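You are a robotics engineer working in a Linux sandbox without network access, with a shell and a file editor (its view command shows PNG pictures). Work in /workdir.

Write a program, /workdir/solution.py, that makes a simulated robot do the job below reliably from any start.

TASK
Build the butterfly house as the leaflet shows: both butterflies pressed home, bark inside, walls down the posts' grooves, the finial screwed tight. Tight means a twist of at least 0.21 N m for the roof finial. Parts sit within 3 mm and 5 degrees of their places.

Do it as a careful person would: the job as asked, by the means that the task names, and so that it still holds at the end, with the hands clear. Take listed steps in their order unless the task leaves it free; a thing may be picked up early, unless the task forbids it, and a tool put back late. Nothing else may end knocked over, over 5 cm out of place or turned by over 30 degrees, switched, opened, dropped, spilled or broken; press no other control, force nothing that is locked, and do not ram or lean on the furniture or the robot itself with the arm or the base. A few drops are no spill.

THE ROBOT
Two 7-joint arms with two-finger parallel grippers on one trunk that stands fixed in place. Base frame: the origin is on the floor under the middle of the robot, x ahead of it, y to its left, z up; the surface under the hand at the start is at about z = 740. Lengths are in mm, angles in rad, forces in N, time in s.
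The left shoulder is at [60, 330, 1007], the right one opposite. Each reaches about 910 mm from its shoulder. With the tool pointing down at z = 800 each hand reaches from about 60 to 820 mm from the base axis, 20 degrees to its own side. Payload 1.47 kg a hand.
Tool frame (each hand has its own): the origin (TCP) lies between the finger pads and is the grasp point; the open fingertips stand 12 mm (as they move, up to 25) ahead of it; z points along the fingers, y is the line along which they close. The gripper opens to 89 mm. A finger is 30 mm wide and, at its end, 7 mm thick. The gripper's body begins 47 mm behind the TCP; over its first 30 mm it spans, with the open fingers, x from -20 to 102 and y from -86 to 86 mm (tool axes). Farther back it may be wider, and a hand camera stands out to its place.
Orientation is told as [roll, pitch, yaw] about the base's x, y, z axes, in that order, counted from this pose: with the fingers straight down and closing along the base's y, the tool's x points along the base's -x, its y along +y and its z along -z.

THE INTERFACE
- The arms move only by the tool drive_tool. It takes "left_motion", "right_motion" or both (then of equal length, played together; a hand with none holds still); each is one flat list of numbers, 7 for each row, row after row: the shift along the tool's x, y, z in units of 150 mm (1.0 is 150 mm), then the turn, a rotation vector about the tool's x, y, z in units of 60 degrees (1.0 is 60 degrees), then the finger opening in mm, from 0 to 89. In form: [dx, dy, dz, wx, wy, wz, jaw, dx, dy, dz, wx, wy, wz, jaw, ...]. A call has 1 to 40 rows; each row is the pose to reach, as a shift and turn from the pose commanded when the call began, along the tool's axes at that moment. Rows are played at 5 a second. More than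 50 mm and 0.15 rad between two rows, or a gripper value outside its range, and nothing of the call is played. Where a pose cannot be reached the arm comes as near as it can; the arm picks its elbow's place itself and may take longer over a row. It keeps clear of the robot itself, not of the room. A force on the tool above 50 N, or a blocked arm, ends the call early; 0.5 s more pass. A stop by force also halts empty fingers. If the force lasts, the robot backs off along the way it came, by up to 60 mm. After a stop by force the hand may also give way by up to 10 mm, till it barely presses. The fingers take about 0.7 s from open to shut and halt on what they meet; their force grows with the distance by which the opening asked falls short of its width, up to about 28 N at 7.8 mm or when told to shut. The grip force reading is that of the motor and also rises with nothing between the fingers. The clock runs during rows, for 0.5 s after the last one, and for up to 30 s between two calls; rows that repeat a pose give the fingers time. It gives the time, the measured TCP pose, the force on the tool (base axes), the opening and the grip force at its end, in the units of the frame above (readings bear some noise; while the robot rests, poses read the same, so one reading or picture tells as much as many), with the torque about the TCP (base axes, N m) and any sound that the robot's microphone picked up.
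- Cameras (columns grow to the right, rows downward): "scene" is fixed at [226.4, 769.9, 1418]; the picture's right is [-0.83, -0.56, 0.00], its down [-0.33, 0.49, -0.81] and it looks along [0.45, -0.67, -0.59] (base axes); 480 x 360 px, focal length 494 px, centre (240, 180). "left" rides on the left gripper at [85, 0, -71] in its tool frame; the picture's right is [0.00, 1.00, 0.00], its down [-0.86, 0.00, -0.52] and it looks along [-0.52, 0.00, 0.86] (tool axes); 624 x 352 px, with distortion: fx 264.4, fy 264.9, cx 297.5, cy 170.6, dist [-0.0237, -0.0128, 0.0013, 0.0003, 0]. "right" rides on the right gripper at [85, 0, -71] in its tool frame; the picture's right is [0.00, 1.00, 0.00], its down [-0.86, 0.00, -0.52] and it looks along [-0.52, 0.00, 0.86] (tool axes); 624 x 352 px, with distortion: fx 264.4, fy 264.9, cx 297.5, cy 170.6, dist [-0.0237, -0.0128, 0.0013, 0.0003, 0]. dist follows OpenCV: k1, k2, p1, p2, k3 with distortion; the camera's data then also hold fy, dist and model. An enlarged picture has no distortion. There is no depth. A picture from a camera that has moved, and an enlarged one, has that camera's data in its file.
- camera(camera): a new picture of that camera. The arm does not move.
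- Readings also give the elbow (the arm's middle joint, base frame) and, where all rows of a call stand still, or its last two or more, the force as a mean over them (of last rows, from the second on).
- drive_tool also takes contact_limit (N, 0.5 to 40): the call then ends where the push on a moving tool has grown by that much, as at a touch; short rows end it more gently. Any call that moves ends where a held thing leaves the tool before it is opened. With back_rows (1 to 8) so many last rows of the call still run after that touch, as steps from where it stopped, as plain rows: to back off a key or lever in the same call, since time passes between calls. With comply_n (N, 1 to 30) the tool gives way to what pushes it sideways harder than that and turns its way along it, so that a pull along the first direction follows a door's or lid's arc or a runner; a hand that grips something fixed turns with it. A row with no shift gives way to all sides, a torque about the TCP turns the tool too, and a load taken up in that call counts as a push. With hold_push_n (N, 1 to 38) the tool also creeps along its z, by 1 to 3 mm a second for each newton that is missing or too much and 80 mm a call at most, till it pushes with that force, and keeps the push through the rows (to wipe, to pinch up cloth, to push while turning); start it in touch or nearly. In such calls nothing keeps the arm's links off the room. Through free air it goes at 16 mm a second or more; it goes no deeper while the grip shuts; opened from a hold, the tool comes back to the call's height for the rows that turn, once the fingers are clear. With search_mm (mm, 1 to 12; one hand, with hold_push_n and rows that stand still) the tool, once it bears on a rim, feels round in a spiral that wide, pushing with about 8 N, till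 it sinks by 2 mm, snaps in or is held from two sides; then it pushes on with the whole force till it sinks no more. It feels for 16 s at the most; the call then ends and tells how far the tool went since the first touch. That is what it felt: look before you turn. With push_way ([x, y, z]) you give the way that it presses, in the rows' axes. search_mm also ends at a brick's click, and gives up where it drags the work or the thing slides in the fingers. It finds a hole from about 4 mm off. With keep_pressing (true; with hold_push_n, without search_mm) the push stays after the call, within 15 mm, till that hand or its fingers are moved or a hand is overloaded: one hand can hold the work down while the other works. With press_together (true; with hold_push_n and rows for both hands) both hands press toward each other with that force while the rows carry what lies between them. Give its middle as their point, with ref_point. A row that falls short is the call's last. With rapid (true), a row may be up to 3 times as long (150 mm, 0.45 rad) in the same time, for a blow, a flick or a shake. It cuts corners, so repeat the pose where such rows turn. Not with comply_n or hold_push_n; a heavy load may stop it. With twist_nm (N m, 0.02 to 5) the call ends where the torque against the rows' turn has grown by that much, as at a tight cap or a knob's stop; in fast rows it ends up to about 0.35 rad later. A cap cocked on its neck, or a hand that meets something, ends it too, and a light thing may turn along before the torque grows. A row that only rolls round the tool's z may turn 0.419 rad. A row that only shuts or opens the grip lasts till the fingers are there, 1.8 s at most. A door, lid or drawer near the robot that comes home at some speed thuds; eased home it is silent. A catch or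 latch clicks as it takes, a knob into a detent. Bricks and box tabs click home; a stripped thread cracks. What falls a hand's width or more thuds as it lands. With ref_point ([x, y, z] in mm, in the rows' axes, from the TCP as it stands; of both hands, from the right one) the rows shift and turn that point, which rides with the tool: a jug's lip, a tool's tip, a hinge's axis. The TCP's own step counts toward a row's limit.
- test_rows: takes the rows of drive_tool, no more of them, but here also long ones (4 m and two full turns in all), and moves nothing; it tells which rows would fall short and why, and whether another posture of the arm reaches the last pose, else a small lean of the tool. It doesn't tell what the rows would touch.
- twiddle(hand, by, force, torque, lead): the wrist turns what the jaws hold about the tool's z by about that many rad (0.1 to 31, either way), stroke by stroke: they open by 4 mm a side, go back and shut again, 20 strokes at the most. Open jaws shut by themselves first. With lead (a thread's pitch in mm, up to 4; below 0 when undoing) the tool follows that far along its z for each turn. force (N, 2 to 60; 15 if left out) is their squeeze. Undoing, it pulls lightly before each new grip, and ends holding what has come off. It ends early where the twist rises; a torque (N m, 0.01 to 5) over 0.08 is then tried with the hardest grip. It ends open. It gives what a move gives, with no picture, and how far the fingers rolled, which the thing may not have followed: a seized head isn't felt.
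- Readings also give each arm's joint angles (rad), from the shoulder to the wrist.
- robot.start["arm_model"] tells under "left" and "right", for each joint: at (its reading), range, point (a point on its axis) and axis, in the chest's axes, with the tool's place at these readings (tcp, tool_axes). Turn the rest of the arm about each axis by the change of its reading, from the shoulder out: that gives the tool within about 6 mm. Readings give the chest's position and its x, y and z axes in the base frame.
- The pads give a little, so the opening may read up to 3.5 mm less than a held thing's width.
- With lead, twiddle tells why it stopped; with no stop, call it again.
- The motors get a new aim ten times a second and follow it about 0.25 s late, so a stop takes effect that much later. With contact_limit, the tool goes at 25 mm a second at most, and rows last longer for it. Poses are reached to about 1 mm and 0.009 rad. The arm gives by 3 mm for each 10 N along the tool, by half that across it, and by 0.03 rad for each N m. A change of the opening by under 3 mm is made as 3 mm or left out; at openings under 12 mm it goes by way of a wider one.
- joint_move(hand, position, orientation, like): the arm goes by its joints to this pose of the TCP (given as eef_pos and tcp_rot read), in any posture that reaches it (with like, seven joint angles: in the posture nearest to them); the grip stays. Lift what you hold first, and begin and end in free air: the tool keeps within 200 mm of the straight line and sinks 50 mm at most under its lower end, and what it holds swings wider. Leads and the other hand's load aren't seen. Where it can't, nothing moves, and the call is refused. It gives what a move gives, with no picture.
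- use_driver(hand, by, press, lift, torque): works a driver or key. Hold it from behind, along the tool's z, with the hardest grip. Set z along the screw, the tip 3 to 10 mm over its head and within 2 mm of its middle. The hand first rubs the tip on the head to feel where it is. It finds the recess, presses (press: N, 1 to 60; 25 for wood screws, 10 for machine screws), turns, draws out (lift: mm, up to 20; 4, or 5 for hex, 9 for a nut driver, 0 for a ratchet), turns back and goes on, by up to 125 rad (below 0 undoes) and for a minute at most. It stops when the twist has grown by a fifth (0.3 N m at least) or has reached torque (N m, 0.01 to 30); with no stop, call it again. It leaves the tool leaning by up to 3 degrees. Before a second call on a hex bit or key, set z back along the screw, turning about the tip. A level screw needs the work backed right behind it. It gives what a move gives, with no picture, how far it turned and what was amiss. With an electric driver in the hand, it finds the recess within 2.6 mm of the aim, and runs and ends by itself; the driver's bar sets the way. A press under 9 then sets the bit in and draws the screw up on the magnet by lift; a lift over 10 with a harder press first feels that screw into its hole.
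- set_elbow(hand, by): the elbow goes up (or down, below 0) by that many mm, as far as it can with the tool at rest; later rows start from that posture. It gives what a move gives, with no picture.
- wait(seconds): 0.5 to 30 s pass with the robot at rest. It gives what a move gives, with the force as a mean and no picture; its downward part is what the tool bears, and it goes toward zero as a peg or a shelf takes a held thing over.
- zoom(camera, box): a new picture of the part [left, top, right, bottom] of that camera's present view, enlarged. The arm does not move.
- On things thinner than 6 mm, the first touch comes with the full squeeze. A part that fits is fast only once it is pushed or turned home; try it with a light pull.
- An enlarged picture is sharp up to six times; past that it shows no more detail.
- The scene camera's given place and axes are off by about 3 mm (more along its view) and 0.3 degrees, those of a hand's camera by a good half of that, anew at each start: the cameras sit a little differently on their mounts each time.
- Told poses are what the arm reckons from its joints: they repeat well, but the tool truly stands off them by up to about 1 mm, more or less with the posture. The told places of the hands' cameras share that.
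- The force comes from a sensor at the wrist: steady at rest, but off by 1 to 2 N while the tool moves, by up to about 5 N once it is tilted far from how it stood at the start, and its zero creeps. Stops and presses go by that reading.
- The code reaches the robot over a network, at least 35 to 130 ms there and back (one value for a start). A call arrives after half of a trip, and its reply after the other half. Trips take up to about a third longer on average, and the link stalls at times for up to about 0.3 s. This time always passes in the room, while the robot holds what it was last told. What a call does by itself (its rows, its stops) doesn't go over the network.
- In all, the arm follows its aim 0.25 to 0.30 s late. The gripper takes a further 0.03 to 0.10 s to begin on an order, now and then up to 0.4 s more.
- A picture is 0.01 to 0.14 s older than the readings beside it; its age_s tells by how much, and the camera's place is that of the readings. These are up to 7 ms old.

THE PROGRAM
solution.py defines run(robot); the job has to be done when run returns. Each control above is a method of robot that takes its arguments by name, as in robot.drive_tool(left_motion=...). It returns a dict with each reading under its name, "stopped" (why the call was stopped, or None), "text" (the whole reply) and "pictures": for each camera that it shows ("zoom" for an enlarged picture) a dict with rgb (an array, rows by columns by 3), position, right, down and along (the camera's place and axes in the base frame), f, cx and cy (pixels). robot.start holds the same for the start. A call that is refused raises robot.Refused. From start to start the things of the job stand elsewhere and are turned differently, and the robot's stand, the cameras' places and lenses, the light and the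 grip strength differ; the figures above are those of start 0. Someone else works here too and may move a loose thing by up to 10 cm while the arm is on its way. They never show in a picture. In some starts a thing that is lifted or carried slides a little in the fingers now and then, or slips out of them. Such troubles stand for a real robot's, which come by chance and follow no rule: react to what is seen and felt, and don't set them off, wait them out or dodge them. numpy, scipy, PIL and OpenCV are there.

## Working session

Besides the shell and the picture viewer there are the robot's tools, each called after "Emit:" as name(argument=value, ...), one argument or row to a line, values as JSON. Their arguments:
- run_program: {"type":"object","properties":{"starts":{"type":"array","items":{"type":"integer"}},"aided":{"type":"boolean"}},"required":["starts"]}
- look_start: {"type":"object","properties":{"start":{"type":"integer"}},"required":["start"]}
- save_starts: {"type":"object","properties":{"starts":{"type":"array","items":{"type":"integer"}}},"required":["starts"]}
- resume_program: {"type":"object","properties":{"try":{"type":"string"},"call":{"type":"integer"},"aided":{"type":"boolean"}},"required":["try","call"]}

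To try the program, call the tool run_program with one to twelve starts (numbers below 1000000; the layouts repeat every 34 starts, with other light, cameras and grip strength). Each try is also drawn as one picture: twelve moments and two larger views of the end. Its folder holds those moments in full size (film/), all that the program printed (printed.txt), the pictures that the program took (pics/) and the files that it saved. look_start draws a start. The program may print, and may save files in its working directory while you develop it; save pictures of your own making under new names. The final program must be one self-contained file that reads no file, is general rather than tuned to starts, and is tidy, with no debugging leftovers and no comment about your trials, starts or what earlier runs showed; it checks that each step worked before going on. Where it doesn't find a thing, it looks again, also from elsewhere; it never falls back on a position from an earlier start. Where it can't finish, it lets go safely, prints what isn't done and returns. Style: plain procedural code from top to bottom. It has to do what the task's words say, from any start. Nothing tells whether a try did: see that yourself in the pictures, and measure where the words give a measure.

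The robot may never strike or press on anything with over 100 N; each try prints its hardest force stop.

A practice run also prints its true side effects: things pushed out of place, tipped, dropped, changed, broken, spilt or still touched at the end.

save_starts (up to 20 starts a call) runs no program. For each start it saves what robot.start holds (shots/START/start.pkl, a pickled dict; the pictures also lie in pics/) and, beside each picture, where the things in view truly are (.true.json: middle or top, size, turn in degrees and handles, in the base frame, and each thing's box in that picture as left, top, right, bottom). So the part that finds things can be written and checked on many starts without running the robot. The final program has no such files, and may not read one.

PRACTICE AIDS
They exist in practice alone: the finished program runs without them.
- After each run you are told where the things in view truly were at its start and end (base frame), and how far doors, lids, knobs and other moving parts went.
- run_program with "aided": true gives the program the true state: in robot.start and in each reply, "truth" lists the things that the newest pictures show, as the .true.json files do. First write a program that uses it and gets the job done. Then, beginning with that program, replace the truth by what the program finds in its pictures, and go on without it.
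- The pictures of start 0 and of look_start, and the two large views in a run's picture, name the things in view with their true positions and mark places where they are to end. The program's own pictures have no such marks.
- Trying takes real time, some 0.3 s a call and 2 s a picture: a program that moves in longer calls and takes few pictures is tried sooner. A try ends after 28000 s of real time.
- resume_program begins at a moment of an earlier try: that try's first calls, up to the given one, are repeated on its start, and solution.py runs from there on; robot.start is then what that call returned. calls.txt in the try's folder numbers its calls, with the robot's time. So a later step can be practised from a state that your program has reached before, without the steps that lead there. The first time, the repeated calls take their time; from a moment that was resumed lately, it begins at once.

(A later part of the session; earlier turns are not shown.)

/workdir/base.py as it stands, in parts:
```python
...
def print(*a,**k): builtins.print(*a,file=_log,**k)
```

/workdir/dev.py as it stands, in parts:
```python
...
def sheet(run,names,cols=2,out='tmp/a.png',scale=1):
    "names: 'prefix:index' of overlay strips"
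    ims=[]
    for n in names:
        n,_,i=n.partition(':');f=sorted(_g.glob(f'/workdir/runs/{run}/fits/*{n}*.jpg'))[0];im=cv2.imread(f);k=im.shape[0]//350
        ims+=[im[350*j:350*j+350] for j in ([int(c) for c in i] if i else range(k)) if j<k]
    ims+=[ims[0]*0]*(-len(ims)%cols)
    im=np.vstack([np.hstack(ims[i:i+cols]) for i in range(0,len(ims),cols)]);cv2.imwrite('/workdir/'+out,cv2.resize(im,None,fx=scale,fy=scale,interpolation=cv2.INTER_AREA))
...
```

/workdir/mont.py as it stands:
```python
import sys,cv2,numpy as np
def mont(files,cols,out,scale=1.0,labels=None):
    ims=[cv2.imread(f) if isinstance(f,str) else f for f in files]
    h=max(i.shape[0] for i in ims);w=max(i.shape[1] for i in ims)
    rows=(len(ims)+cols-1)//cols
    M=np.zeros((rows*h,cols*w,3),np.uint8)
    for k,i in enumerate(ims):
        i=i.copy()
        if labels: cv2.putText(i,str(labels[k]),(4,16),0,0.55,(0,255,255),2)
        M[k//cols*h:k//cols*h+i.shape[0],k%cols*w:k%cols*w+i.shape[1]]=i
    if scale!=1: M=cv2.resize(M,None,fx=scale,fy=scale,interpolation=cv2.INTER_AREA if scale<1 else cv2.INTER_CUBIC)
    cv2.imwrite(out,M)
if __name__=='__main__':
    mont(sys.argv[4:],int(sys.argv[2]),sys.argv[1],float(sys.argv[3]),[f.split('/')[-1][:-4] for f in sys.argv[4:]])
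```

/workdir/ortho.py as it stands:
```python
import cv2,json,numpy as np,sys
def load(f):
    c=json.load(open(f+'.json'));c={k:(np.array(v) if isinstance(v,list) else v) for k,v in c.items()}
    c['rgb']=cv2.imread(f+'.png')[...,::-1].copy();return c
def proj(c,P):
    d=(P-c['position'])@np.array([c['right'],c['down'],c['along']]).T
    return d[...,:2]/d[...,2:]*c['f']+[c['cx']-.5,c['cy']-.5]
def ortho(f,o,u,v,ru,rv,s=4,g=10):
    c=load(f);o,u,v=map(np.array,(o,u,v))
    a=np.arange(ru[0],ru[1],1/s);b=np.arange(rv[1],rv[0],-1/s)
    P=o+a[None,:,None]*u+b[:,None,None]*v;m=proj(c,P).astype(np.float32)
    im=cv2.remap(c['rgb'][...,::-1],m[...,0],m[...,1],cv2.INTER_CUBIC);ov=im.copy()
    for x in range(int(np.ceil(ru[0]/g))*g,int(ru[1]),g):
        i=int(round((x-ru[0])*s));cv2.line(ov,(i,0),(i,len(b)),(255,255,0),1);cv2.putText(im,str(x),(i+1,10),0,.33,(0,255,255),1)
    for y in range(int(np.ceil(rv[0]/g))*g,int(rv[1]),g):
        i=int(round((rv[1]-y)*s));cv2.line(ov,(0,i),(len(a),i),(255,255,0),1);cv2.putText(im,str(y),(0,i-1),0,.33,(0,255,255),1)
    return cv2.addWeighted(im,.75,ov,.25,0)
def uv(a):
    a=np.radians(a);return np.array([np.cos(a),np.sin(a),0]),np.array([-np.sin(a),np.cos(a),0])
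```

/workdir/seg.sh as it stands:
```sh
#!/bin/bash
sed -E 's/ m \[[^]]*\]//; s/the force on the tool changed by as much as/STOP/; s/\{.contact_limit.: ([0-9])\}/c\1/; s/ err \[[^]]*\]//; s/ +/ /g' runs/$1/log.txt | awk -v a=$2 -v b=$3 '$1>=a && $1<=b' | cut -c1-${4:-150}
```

```bash
cd /workdir; grep -E "NOTE|TROUBLE|MOVE|LEFT|SEAT|TRUE" runs/030_start110/log.txt | awk '$1>1340 && $1<2300' | grep -v rehearse | sed -E 's/ +/ /g'| cut -c1-180; ls runs/030_start110/film
```

```text
1360.6 LEFT True [-0.5 -0.4 0.3] floor drop 0
1364.1 TRUE [('bark', [-0.4, 0.3, -0.5], 180)]
1364.1 SEAT [ 44.8 45. 10.5 -179.6 -0.1 -0. ]
1364.1 MOVE post left 0 20 [520. 245. 749. 91. -0. 0.]
1437.8 LEFT True [ 0.2 -0. 0.2] floor drop 0
1441.2 TRUE [('bark', [-0.4, 0.3, -0.5], 180)]
1441.2 SEAT [ 44.7 -45.3 9.4 89.9 0.2 0.1]
1441.2 MOVE post left 0 20 [ 521. 195. 748. -179. -0. -0.]
1515.9 LEFT True [-0.1 0.7 0.7] floor drop 0
1520.1 TRUE [('bark', [-0.4, 0.3, -0.5], 180), ('post', [-6.6, -0.1, 0.5], 5)]
1520.1 SEAT [-44.7 44.6 11. -90. 0.1 5.2]
1520.1 MOVE post left 0 20 [ 592. 72. 750. -179. -0. 5.]
1537.4 NOTE lost post
1537.4 TROUBLE the post is not where it was
1549.0 NOTE lost post
1549.0 NOTE found post [ 592. 25. 760. -179. -0. 16.] None vs truth 2.7 mm 15.7 deg
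1691.9 NOTE found post [ 872. -224. 747. 39. 64. -63.] None vs truth 297.1 mm 79.1 deg
1691.9 MOVE post left 0 20 [ 592. 25. 760. -179. -0. 16.]
1738.5 NOTE hangs True 0.8 mm 0.8 deg
1755.8 TROUBLE the arm stopped on its way
1756.9 NOTE hangs True 1.7 mm 0.8 deg
1774.9 TROUBLE the arm stopped on its way
1776.0 NOTE hangs True 2.6 mm 1.2 deg
1811.1 LEFT True [-0.2 0.1 0.4] post rack drop 0
1814.5 TRUE [('bark', [-0.4, 0.3, -0.5], 180)]
1814.5 SEAT [ -74.8 0.3 9.9 -179.9 0.1 -0.3]
1814.5 MOVE post right 0 20 [521. 147. 748. -89. 0. -0.]
1849.8 TROUBLE the arm stopped on its way
1850.9 NOTE hangs True 3.1 mm 1.1 deg
1868.7 TROUBLE the arm stopped on its way
1869.8 NOTE hangs True 6.5 mm 2.8 deg
1901.8 LEFT True [0.3 0.1 1. ] post rack drop 0
1905.4 TRUE [('bark', [-0.4, 0.3, -0.5], 180)]
1905.4 SEAT [ -75.2 -0.6 10.2 -179.5 -0.1 -0. ]
1905.4 MOVE post left 0 20 [523. 144. 749. -89. -0. 0.]
1925.0 TROUBLE the fingers did not get hold of the post
1935.2 MOVE post right 0 20 [522. 146. 749. -89. 0. -0.]
1971.1 TROUBLE the arm stopped on its way
1972.2 NOTE hangs True 45.7 mm 9.3 deg
2004.4 LEFT True [0.8 0. 0.5] post rack drop 0
2007.8 TRUE [('bark', [-0.4, 0.3, -0.5], 180)]
2007.8 SEAT [ -75.8 0.1 11.3 -179.7 -0.3 0.5]
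2007.8 MOVE post right 0 20 [524. 142. 750. -89. 0. 1.]
2022.3 TROUBLE the fingers did not get hold of the post
2031.4 NOTE lost post
2112.4 NOTE found post [ 830. -63. 787. -171. 23. -104.] None vs truth 289.0 mm 147.6 deg
2112.4 MOVE post left 0 20 [523. 143. 750. -88. -0. 1.]
2171.8 LEFT True [-0.5 0. 0.2] floor drop 0
2175.4 TRUE [('bark', [-0.4, 0.3, -0.5], 180)]
2175.4 SEAT [-45.1 -45.4 9.6 -0.2 0. 0. ]
2175.4 MOVE post right 90 20 [ 830. -63. 787. -171. 23. -104.]
2193.3 NOTE not taken
2193.3 NOTE drag post right [-50. 87. 0.]
2201.2 NOTE lost post
2201.2 TROUBLE the post is not where it was
2210.4 NOTE found post [ 844. -58. 753. -171. 26. -91.] None vs truth 299.0 mm 141.6 deg
2210.4 NOTE drag post right [-49. 49. 0.]
2237.7 NOTE lost post
2237.7 TROUBLE the post is not where it was
2245.4 NOTE found post [565. 150. 739. -73. 0. 10.] None vs truth 3.0 mm 9.8 deg
2245.4 MOVE post left 0 20 [565. 150. 739. -73. 0. 10.]
00_0s.png
01_82s.png
02_177s.png
03_281s.png
04_527s.png
05_823s.png
06_1107s.png
07_1367s.png
08_1869s.png
09_2308s.png
10_2860s.png
11_2964s.png
```

```bash
cd /workdir; ./seg.sh 030_start110 1498 1549 175 | grep -v -E "is_gone (wall|side|back|front|roof|cup|bark|finial)" | head -60
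```

```text
1498.2 #1372 drive c6 l at [593.1 71.4 908.3] gap 20.1 f [0.7, 0.8, -0.9] 
1499.2 #1373 wait {'seconds': 0.5} l at [592.9 71.6 908.4] gap 20.1 f [0.5, 0.8, -0.8] 
1501.1 #1374 drive c3 l at [593.1 72.7 904.3] gap 20.1 f [0.5, 1.2, -0.1] STOP 
1502.7 #1375 drive {'hold_push_n': 6} l at [593.8 72.9 901.6] gap 20.1 f [-0.8, 1.9, 3.7] 
1503.7 #1376 drive l at [591.9 71.7 904.4] gap 20.1 f [0.7, 0.6, -0.7] 
1504.5 #1377 drive c6 l at [592.7 72.9 909. ] gap 20.1 f [0.6, 0.7, -0.7] 
1505.5 #1378 wait {'seconds': 0.5} l at [592.7 72.8 908.8] gap 20.1 f [0.7, 0.6, -0.7] 
1506.5 #1379 drive c6 l at [591.7 73.3 908.4] gap 20.1 f [0.7, 0.6, -0.8] 
1507.5 #1380 wait {'seconds': 0.5} l at [591.7 73.3 908.3] gap 20.1 f [0.9, 0.7, -0.9] 
1508.3 #1381 drive c6 l at [591.8 73.4 908.1] gap 20.1 f [0.9, 0.5, -0.8] 
1509.5 #1382 wait {'seconds': 0.5} l at [591.8 73.4 908.1] gap 20.1 f [0.7, 0.6, -0.8] 
1511.6 #1383 drive c3 l at [592.1 72.5 901.7] gap 20.1 f [0.8, 0.6, -0.2] STOP 
1513.2 #1384 drive {'hold_push_n': 6} l at [592. 72.9 898.6] gap 20.1 f [0.7, 1.0, 2.6] 
1514.8 #1385 drive c4 l at [592.8 72.2 894.8] gap 20.1 f [0.7, 0.6, 0.3] STOP 
1515.9 #1386 wait {'seconds': 0.5} l at [591.9 72.8 894.9] gap 20.1 f [1.2, 0.5, -0.2] 
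1515.9 LEFT True [-0.1 0.7 0.7] floor drop 0
1516.9 #1387 drive l at [592. 72.7 894.9] gap 33.8 f [0.9, 0.4, 0.1] 
1519.1 #1388 drive l at [592.3 72.9 954. ] gap 33.8 f [0.5, 0.5, -0.2] 
1520.1 #1389 wait {'seconds': 0.5} l at [592.3 72.9 954.1] gap 33.8 f [0.6, 0.6, -0.3] 
1520.1 FIT refit floor m0.73 len9887 moved 1.4 mm 0.2 deg [547.8 27. 738.6 -89.4 0.2 -0.2] vs truth [-0.8 0.3 -1.3]
1520.1 FIT refit floor m0.73 len9949 moved 1.5 mm 0.3 deg [547.8 27. 738.5 -89.4 0.2 -0.2] vs truth [-0.8 0.3 -1.3]
1520.1 FIT refit post m0.39 len1605 moved 0.7 mm 0.4 deg [ 592.3 73.2 749. -179.1 0. -0.3] vs truth [-0.7 -6.3 -0.5]
1520.1 FIT refit post m0.87 len1416 moved 0.8 mm 5.1 deg [ 591.9 72.1 749.6 -179.3 -0.1 5.1] vs truth [-1. 0.3 -0.2]
1520.1 TRUE [('bark', [-0.4, 0.3, -0.5], 180), ('post', [-6.6, -0.1, 0.5], 5)]
1520.1 SEAT [-44.7 44.6 11. -90. 0.1 5.2]
1520.1 MOVE post left 0 20 [ 592. 72. 750. -179. -0. 5.]
1523.3 #1393 joint r at [ 419.9 -490.4 1129.9] gap 54.0 f [1.4, 0.7, -0.4] 
1523.3 travelled, posture off 0.01
1524.1 #1394 drive l at [592.3 72.9 954.1] gap 33.8 f [0.6, 0.5, -0.2] 
1526.5 #1395 drive l at [591.7 78.1 958.7] gap 33.8 f [0.5, 0.2, -0.7] 
1528.7 #1396 drive l at [591.1 82.2 965.3] gap 33.8 f [0.5, 0.6, -0.5] 
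1530.9 #1397 drive l at [591.7 86.5 972. ] gap 33.8 f [0.5, 0.6, -0.3] 
1532.9 #1398 drive l at [591.7 90.8 977.3] gap 33.8 f [0.4, 0.5, -0.7] 
1534.4 #1399 drive {'contact_limit': 10} l at [591.1 90.8 954.3] gap 33.8 f [0.4, 0.6, -0.4] 
1535.4 #1400 joint l at [592.4 90.5 954.5] gap 33.8 f [0.3, 0.6, 0.0] 
1536.4 #1401 joint l at [592.5 90.3 955. ] gap 33.8 f [0.4, 0.7, -0.4] 
1536.4 travelled, posture off 0.01
1537.4 #1402 wait {'seconds': 0.5} l at [592.4 90.4 954.7] gap 33.8 f [0.3, 0.7, -0.2] 
1537.4 FIT refit floor m0.69 len9540 moved 2.0 mm 0.4 deg [548.2 28.1 738.4 -89.6 0.3 0. ] vs truth [-0.8 1.2 -1.6]
1537.4 FIT refit floor m0.69 len9487 moved 2.0 mm 0.4 deg [548.2 28.1 738.4 -89.6 0.3 0. ] vs truth [-0.8 1.1 -1.6]
1537.4 FIT refit post m0.48 len2139 moved 1.7 mm 0.4 deg [ 593.2 72.1 749.8 -179.4 0.4 5. ] vs truth [-0.3 0.1 0. ]
1537.4 FIT refit post m0.45 len2153 moved 4.3 mm 1.5 deg [ 588.5 71.7 750. -179.2 -1.4 5.1] vs truth [-2.7 -0.1 0.2]
1537.4 NOTE lost post
1537.4 TROUBLE the post is not where it was
1539.6 #1406 drive l at [592.4 90.4 954.7] gap 88.9 f [0.6, 0.9, -0.5] 
1540.9 #1407 drive l at [594.3 89.9 995.5] gap 88.9 f [0.3, 0.7, -0.1] 
1541.8 #1408 joint l at [ 592.7 90.1 1034.4] gap 88.9 f [0.4, 0.6, -0.1] 
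1541.8 travelled, posture off 0.00
1543.0 #1409 drive r at [ 420.1 -490. 1129.9] gap 88.9 f [1.5, 0.7, -0.5] 
1545.3 #1410 joint l at [ 575. 230.3 1149.4] gap 88.9 f [0.6, 0.7, -0.4] 
1545.3 travelled, posture off 0.01
1547.9 #1411 joint r at [ 574.8 -230.7 1150.7] gap 88.9 f [1.4, 0.8, -0.6] 
1547.9 travelled, posture off 0.04
1549.0 #1412 wait {'seconds': 0.5} r at [ 574.9 -230.7 1150.6] gap 88.9 f [1.4, 0.7, -0.4] 
1549.0 FIT is_gone floor m0.85 len5032 moved 1.8 mm 0.3 deg [547.3 27.5 738.5 -89.4 0. -0.2] vs truth [-1.2 1.1 -1.4]
1549.0 FIT is_gone post rack m0.72 len2003 moved 1.9 mm 0.1 deg [519.8 220.8 738.7 91.3 0.1 -0. ] 
1549.0 FIT is_gone post m0.22 len1034 moved 5.3 mm 2.8 deg [ 518.3 142.4 749.5 -179. -1.3 2.5] vs truth [-72.9 66.9 -0.1]
1549.0 FIT is_gone post m0.10 len1839 moved 2.1 mm 2.1 deg [ 524.3 146.5 749.3 -176.9 -0.1 -1.3] vs truth [-68.4 65.7 -0.2]
1549.0 NOTE lost post
1549.0 FIT is_gone post m0.93 len856 moved 2.3 mm 0.2 deg [504.1 -19.4 749. 0.3 -0.1 0.1] vs truth [-0. -0.6 0.5]
```

```bash
cd /workdir; ls runs/030_start110/fits | grep jpg | awk '$1>"1385" && $1<"1470"' | tr '\n' ' '; grep -E "FIT.* post |NOTE" runs/030_start110/log.txt | awk '$1>1545 && $1<1745' | sed -E 's/ err \[[^]]*\]//; s/ +/ /g' | cut -c1-150; cat picmap.py | head -20
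```

```text
1392_refit_floor.jpg 1392_refit_post.jpg 1405_refit_floor.jpg 1405_refit_post.jpg 1415_is_gone_floor.jpg 1416_is_gone_wallrack.jpg 1418_is_gone_sidewall.jpg 1420_is_gone_frontwall.jpg 1422_is_gone_backwall.jpg 1424_is_gone_sidewall.jpg 1425_is_gone_barkrack.jpg 1427_is_gone_bark.jpg 1429_is_gone_bark.jpg 1430_is_gone_postrack.jpg 1432_is_gone_post.jpg 1434_is_gone_post.jpg 1436_is_gone_post.jpg 1438_is_gone_post.jpg 1439_is_gone_roof.jpg 1440_is_gone_cup.jpg 1441_is_gone_cup.jpg 1442_is_gone_finial.jpg 1549.0 FIT is_gone post rack m0.72 len2003 moved 1.9 mm 0.1 deg [519.8 220.8 738.7 91.3 0.1 -0. ] 
1549.0 FIT is_gone post m0.22 len1034 moved 5.3 mm 2.8 deg [ 518.3 142.4 749.5 -179. -1.3 2.5] vs truth [-72.9 66.9 -0.1]
1549.0 FIT is_gone post m0.10 len1839 moved 2.1 mm 2.1 deg [ 524.3 146.5 749.3 -176.9 -0.1 -1.3] vs truth [-68.4 65.7 -0.2]
1549.0 NOTE lost post
1549.0 FIT is_gone post m0.93 len856 moved 2.3 mm 0.2 deg [504.1 -19.4 749. 0.3 -0.1 0.1] vs truth [-0. -0.6 0.5]
1549.0 FIT is_gone post m0.91 len1432 moved 2.6 mm 0.4 deg [594.1 -19.1 749.5 90.7 -0.1 -0.2] vs truth [-0.2 -1.3 1. ]
1549.0 NOTE found post [ 592. 25. 760. -179. -0. 16.] None vs truth 2.7 mm 15.7 deg
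1691.9 NOTE found post [ 872. -224. 747. 39. 64. -63.] None vs truth 297.1 mm 79.1 deg
1718.9 FIT refit post m0.84 len3649 moved 1.7 mm 0.2 deg [ 592.2 23. 759.8 -179.4 -0.1 15.9] vs truth [-0.9 1.1 -0.8]
1738.5 FIT refit_held post m0.86 len1985 moved 0.5 mm 0.9 deg [ 592. 24.1 884.7 -178.5 -0.4 16. ] vs truth [-1. 1.3 -0.9]
1738.5 FIT refit_held post m0.86 len1990 moved 0.5 mm 0.9 deg [ 592. 24.1 884.8 -178.5 -0.4 16. ] vs truth [-1.1 1.3 -0.8]
1738.5 NOTE hangs True 0.8 mm 0.8 deg
import glob,os
def picmap(run):
    calls=[l.split() for l in open(f'/workdir/runs/{run}/calls.txt')];z=[(int(c[0]),float(c[1])) for c in calls if c[3]=='zoom']
    p=sorted(int(os.path.basename(f).split('_')[0]) for f in glob.glob(f'/workdir/runs/{run}/pics/*_zoom.png'))
    return calls,z,p
```

```bash
cd /workdir; OMP_NUM_THREADS=1 python -c "
from dev import *
sheet('030_start110',['1392_refit_post:0','1405_refit_post:0','1415_is_gone_floor','1430_is_gone_postrack'],2,'tmp/a.png',1)"
```

```text
(no output)
```

View /workdir/tmp/a.png

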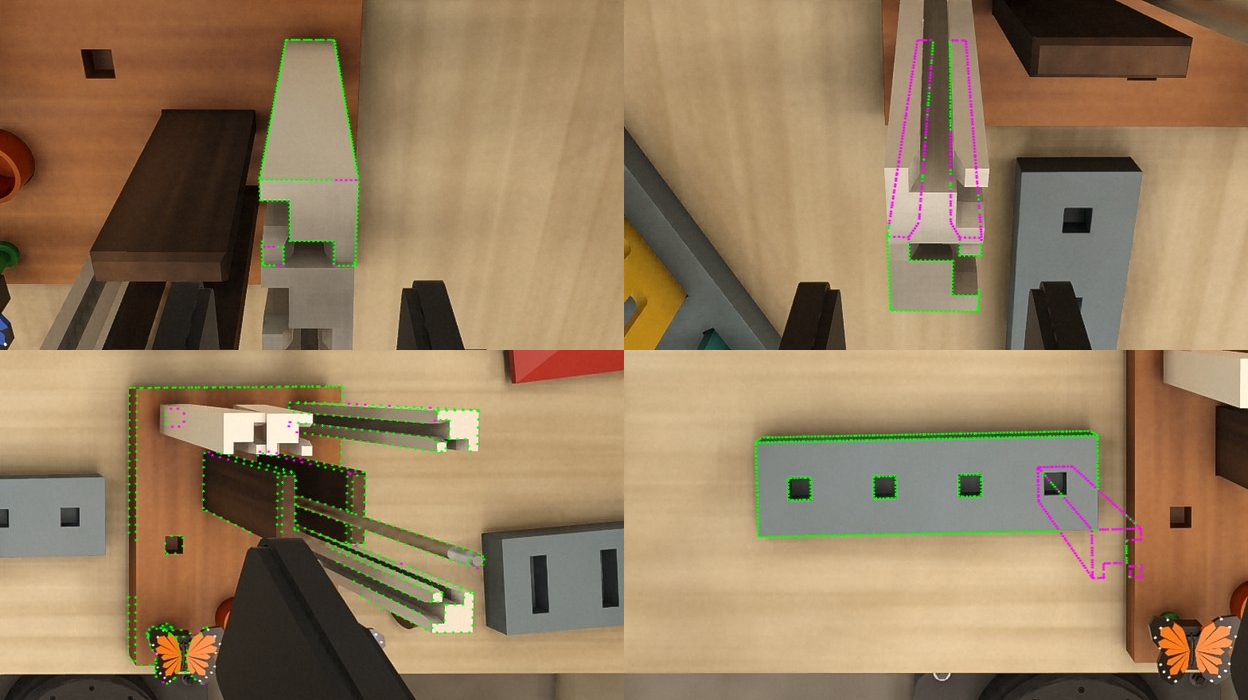

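```bash
cd /workdir; grep -E "FIT.* post |NOTE|MOVE|LEFT|TROUBLE" runs/030_start110/log.txt | awk '$1>1290 && $1<1500' | sed -E 's/ err \[[^]]*\]//; s/ +/ /g' | cut -c1-150 | uniq -w 30; ./seg.sh 030_start110 1441 1480 120 | grep -v FIT; grep -n -E "post" runs/030_start110/calls.txt | head -3
```

```text
1300.3 LEFT True [ 0.1 0.6 -0.7] floor drop 0
1315.5 NOTE leans False [18.9 0.2 8.1 90. -0.1 0.8]
1315.5 MOVE post left 0 20 [522. 293. 749. 91. 0. -0.]
1323.7 FIT refit post rack m0.90 len4354 moved 2.9 mm 0.1 deg [521. 219.8 738.9 90.9 -0.1 0.1] 
1323.7 FIT refit post m0.92 len2143 moved 0.9 mm 0.1 deg [519.7 294.6 748.7 90.9 0. 0.2] vs truth [-1. 0.6 0.2]
1344.7 FIT refit_held post m0.83 len2340 moved 1.8 mm 0.5 deg [592.3 -19.7 792.8 90.1 -0.2 0.3] vs truth [-0.2 -0. -0.7]
1348.7 FIT refit_held post m0.83 len2567 moved 0.3 mm 0.1 deg [593.1 -17.4 768.3 90.6 -0.2 0.3] vs truth [-0.6 0.2 -1.2]
1360.6 LEFT True [-0.5 -0.4 0.3] floor drop 0
1364.1 FIT refit post m0.87 len2160 moved 0.9 mm 0.4 deg [593.2 -17. 748.2 91. -0.2 0.1] vs truth [-0.7 0.7 -0.3]
1364.1 MOVE post left 0 20 [520. 245. 749. 91. -0. 0.]
1380.0 FIT refit post rack m0.89 len3849 moved 1.1 mm 0.4 deg [520.7 219.9 738.9 91.2 -0. 0.1] 
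1380.0 FIT refit post m0.88 len2145 moved 1.1 mm 0.2 deg [520.2 244.7 748.6 91.3 0. 0.2] vs truth [-0.6 0.7 0.1]
1421.6 FIT refit_held post m0.87 len2087 moved 1.1 mm 0.6 deg [503.5 -18.2 791.9 0.9 -0.3 0.2] vs truth [-0.9 1.5 -1.6]
1425.5 FIT refit_held post m0.84 len2285 moved 0.1 mm 0.1 deg [503.7 -16.9 768. 0.9 -0.2 0.2] vs truth [-0.7 0.7 -1.5]
1437.8 LEFT True [ 0.2 -0. 0.2] floor drop 0
1441.2 FIT refit post m0.93 len2161 moved 0.9 mm 0.4 deg [503.4 -17.2 748.2 0.4 0.1 0.3] vs truth [-0.4 1.3 -0.3]
1441.2 MOVE post left 0 20 [ 521. 195. 748. -179. -0. -0.]
1458.2 FIT refit post rack m0.89 len2665 moved 1.1 mm 0.1 deg [521. 220.1 739. 91.3 -0.1 0. ] 
1458.2 FIT refit post m0.92 len1599 moved 0.7 mm 0.2 deg [ 521.6 195.2 748.9 -178.7 -0.2 -0. ] vs truth [-0.2 0.2 0.4]
1485.5 FIT refit_held post m0.79 len1817 moved 0.3 mm 0.1 deg [ 592.3 74.7 794.4 -179.7 -0.1 -0.5] vs truth [-0.6 1. -0.1]
1494.0 FIT refit_held post m0.75 len1549 moved 0.4 mm 0.1 deg [ 592.9 71.9 767.9 -179.2 -0. -0.1] vs truth [-1. 0.8 -0.6]
1441.2 #1325 wait {'seconds': 0.5} l at [504.5 -18.2 955. ] gap 33.8 f [0.5, 0.7, 0.0] 
1441.2 TRUE [('bark', [-0.4, 0.3, -0.5], 180)]
1441.2 SEAT [ 44.7 -45.3 9.4 89.9 0.2 0.1]
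1441.2 MOVE post left 0 20 [ 521. 195. 748. -179. -0. -0.]
1443.4 #1329 drive l at [504.6 -18.2 955.1] gap 33.8 f [0.6, 0.7, 0.2] 
1444.8 #1330 wait {'seconds': 0.5} l at [504.5 -18.2 955.1] gap 33.8 f [0.6, 0.8, -0.4] 
1446.2 #1332 drive l at [443.8 -33.4 982.7] gap 33.8 f [0.7, 0.8, -0.3] 
1447.5 #1333 joint l at [ 326.7 -42.6 1012.4] gap 33.8 f [0.7, 0.5, -0.4] 
1448.6 #1334 joint l at [418.6 29.1 994.3] gap 33.8 f [0.8, 0.9, -0.1] 
1449.7 #1335 wait {'seconds': 0.5} l at [418.5 28.9 994.6] gap 33.8 f [0.6, 0.5, -0.2] 
1456.1 #1337 drive {'contact_limit': 10} l at [498.8 140. 967.1] gap 33.8 f [0.7, 0.4, -0.1] 
1457.2 #1338 joint l at [522.3 195.4 955.3] gap 33.8 f [0.5, 0.9, 0.1] 
1457.2 travelled, posture off 0.03
1458.2 #1339 wait {'seconds': 0.5} l at [522.4 194.4 954.9] gap 33.8 f [0.7, 0.7, -0.3] 
1459.9 #1343 drive l at [521.9 196. 956. ] gap 33.8 f [0.8, 0.8, 0.1] 
1460.9 #1344 wait {'seconds': 0.5} l at [521.8 195.9 955.9] gap 33.8 f [0.6, 0.8, -0.1] 
1463.9 #1345 drive c5 l at [522.1 195.1 895.2] gap 33.8 f [0.6, 0.5, 0.4] 
1464.9 #1346 drive l at [522.1 195.2 895.4] gap 20.1 f [0.6, 0.8, 0.1] 
1466.3 #1347 drive l at [521.7 195. 940.3] gap 20.1 f [0.9, 0.3, -0.6] 
1466.3 took
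1468.5 #1348 drive l at [ 522.4 195.2 1100.6] gap 20.1 f [0.8, 0.9, -1.0] 
1469.6 #1349 wait {'seconds': 0.5} l at [ 522.4 195.1 1101. ] gap 20.1 f [0.5, 0.8, -0.7] 
1471.8 #1351 drive l at [ 557.3 134.7 1101.7] gap 20.1 f [0.8, 0.9, -1.1] 
1472.8 #1352 wait {'seconds': 0.5} l at [ 557.2 134.6 1101.5] gap 20.1 f [0.6, 0.6, -0.8] 
```

```bash
cd /workdir; ls runs/030_start110/fits | grep jpg | awk '$1>"1300" && $1<"1385"' | tr '\n' ' '; OMP_NUM_THREADS=1 python -c "
from dev import *
import glob
f=[x.split('/')[-1][:-4] for x in sorted(glob.glob('runs/030_start110/fits/*floor.jpg')) if '1320'<x.split('/')[-1]<'1365']
print(f)
sheet('030_start110',[x+':0' for x in f][:9],3,'tmp/a.png',.75)"
```

```text
1301_is_gone_floor.jpg 1306_refit_floor.jpg 1307_refit_held_post.jpg 1307_side_view_floor.jpg 1312_refit_floor.jpg 1313_refit_held_post.jpg 1313_side_view_floor.jpg 1328_refit_floor.jpg 1328_refit_post.jpg 1331_is_gone_floor.jpg 1336_is_gone_floor.jpg 1342_refit_post.jpg 1342_refit_postrack.jpg 1350_is_gone_floor.jpg 1353_is_gone_floor.jpg 1358_refit_floor.jpg 1361_refit_held_post.jpg 1361_side_view_floor.jpg 1366_refit_floor.jpg 1369_refit_held_post.jpg 1369_side_view_floor.jpg ['1328_refit_floor', '1331_is_gone_floor', '1336_is_gone_floor', '1350_is_gone_floor', '1353_is_gone_floor', '1358_refit_floor', '1361_side_view_floor']
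```

View /workdir/tmp/a.png

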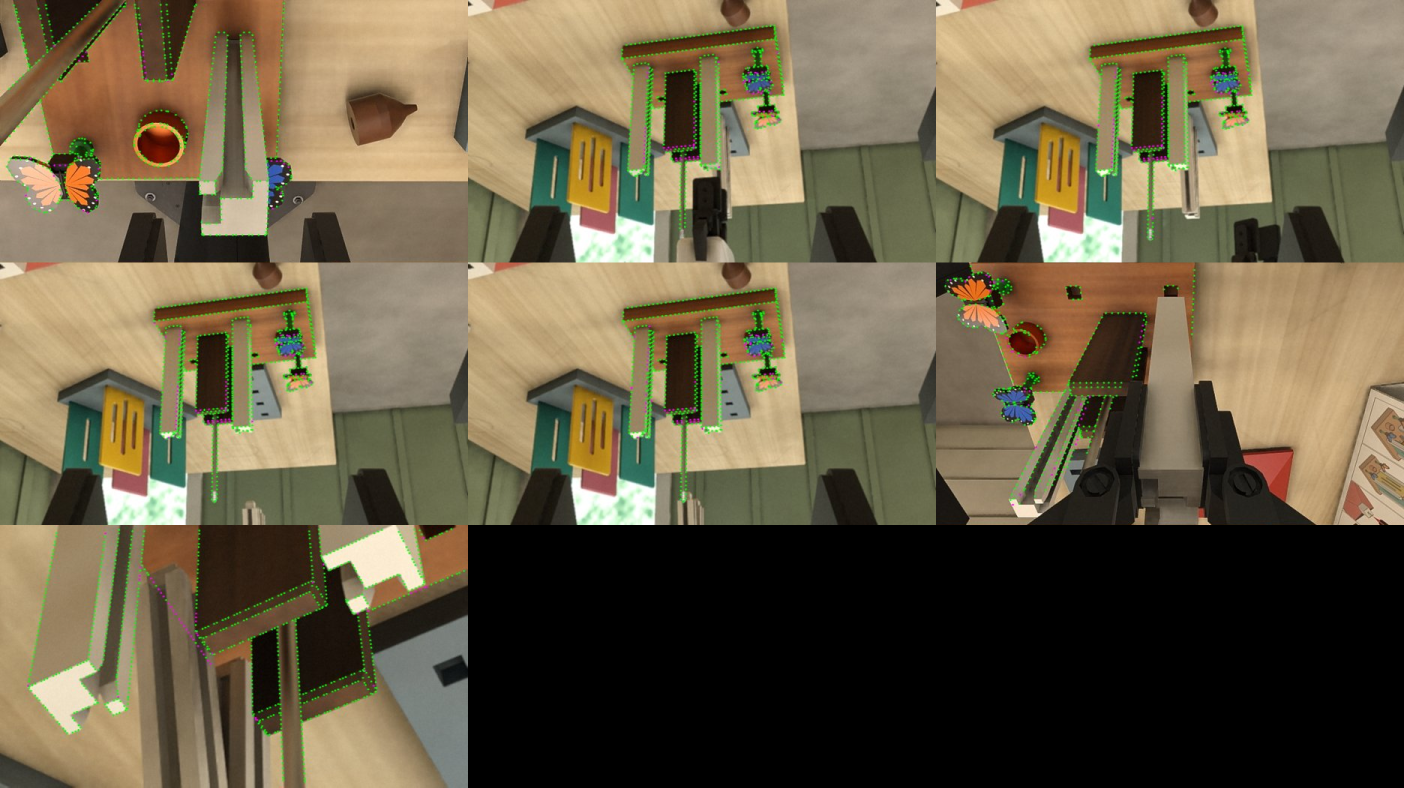

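```bash
cd /workdir; OMP_NUM_THREADS=1 python -c "
from dev import *
sheet('030_start110',['1342_refit_postrack:01','1350_is_gone_floor:0','1353_is_gone_floor:0'],2,'tmp/a.png',1)"; ./seg.sh 030_start110 1472 1486 150 | grep -v FIT
```

```text
1472.8 #1352 wait {'seconds': 0.5} l at [ 557.2 134.6 1101.5] gap 20.1 f [0.6, 0.6, -0.8] 
1480.7 #1354 drive {'contact_limit': 10} l at [592.1 73.1 940.8] gap 20.1 f [0.5, 0.8, -0.7] 
1480.7 travelled, posture off 0.19
1481.7 #1355 wait {'seconds': 0.5} l at [592.2 73.4 941.2] gap 20.1 f [0.5, 0.8, -0.8] 
1484.4 #1359 joint r at [ 500.6 -98.9 1119.5] gap 54.0 f [1.7, 1.0, -0.1] 
1484.4 travelled, posture off 0.09
1485.5 #1360 wait {'seconds': 0.5} r at [ 499.7 -100.3 1120.5] gap 54.0 f [1.4, 0.8, -0.4] 
```

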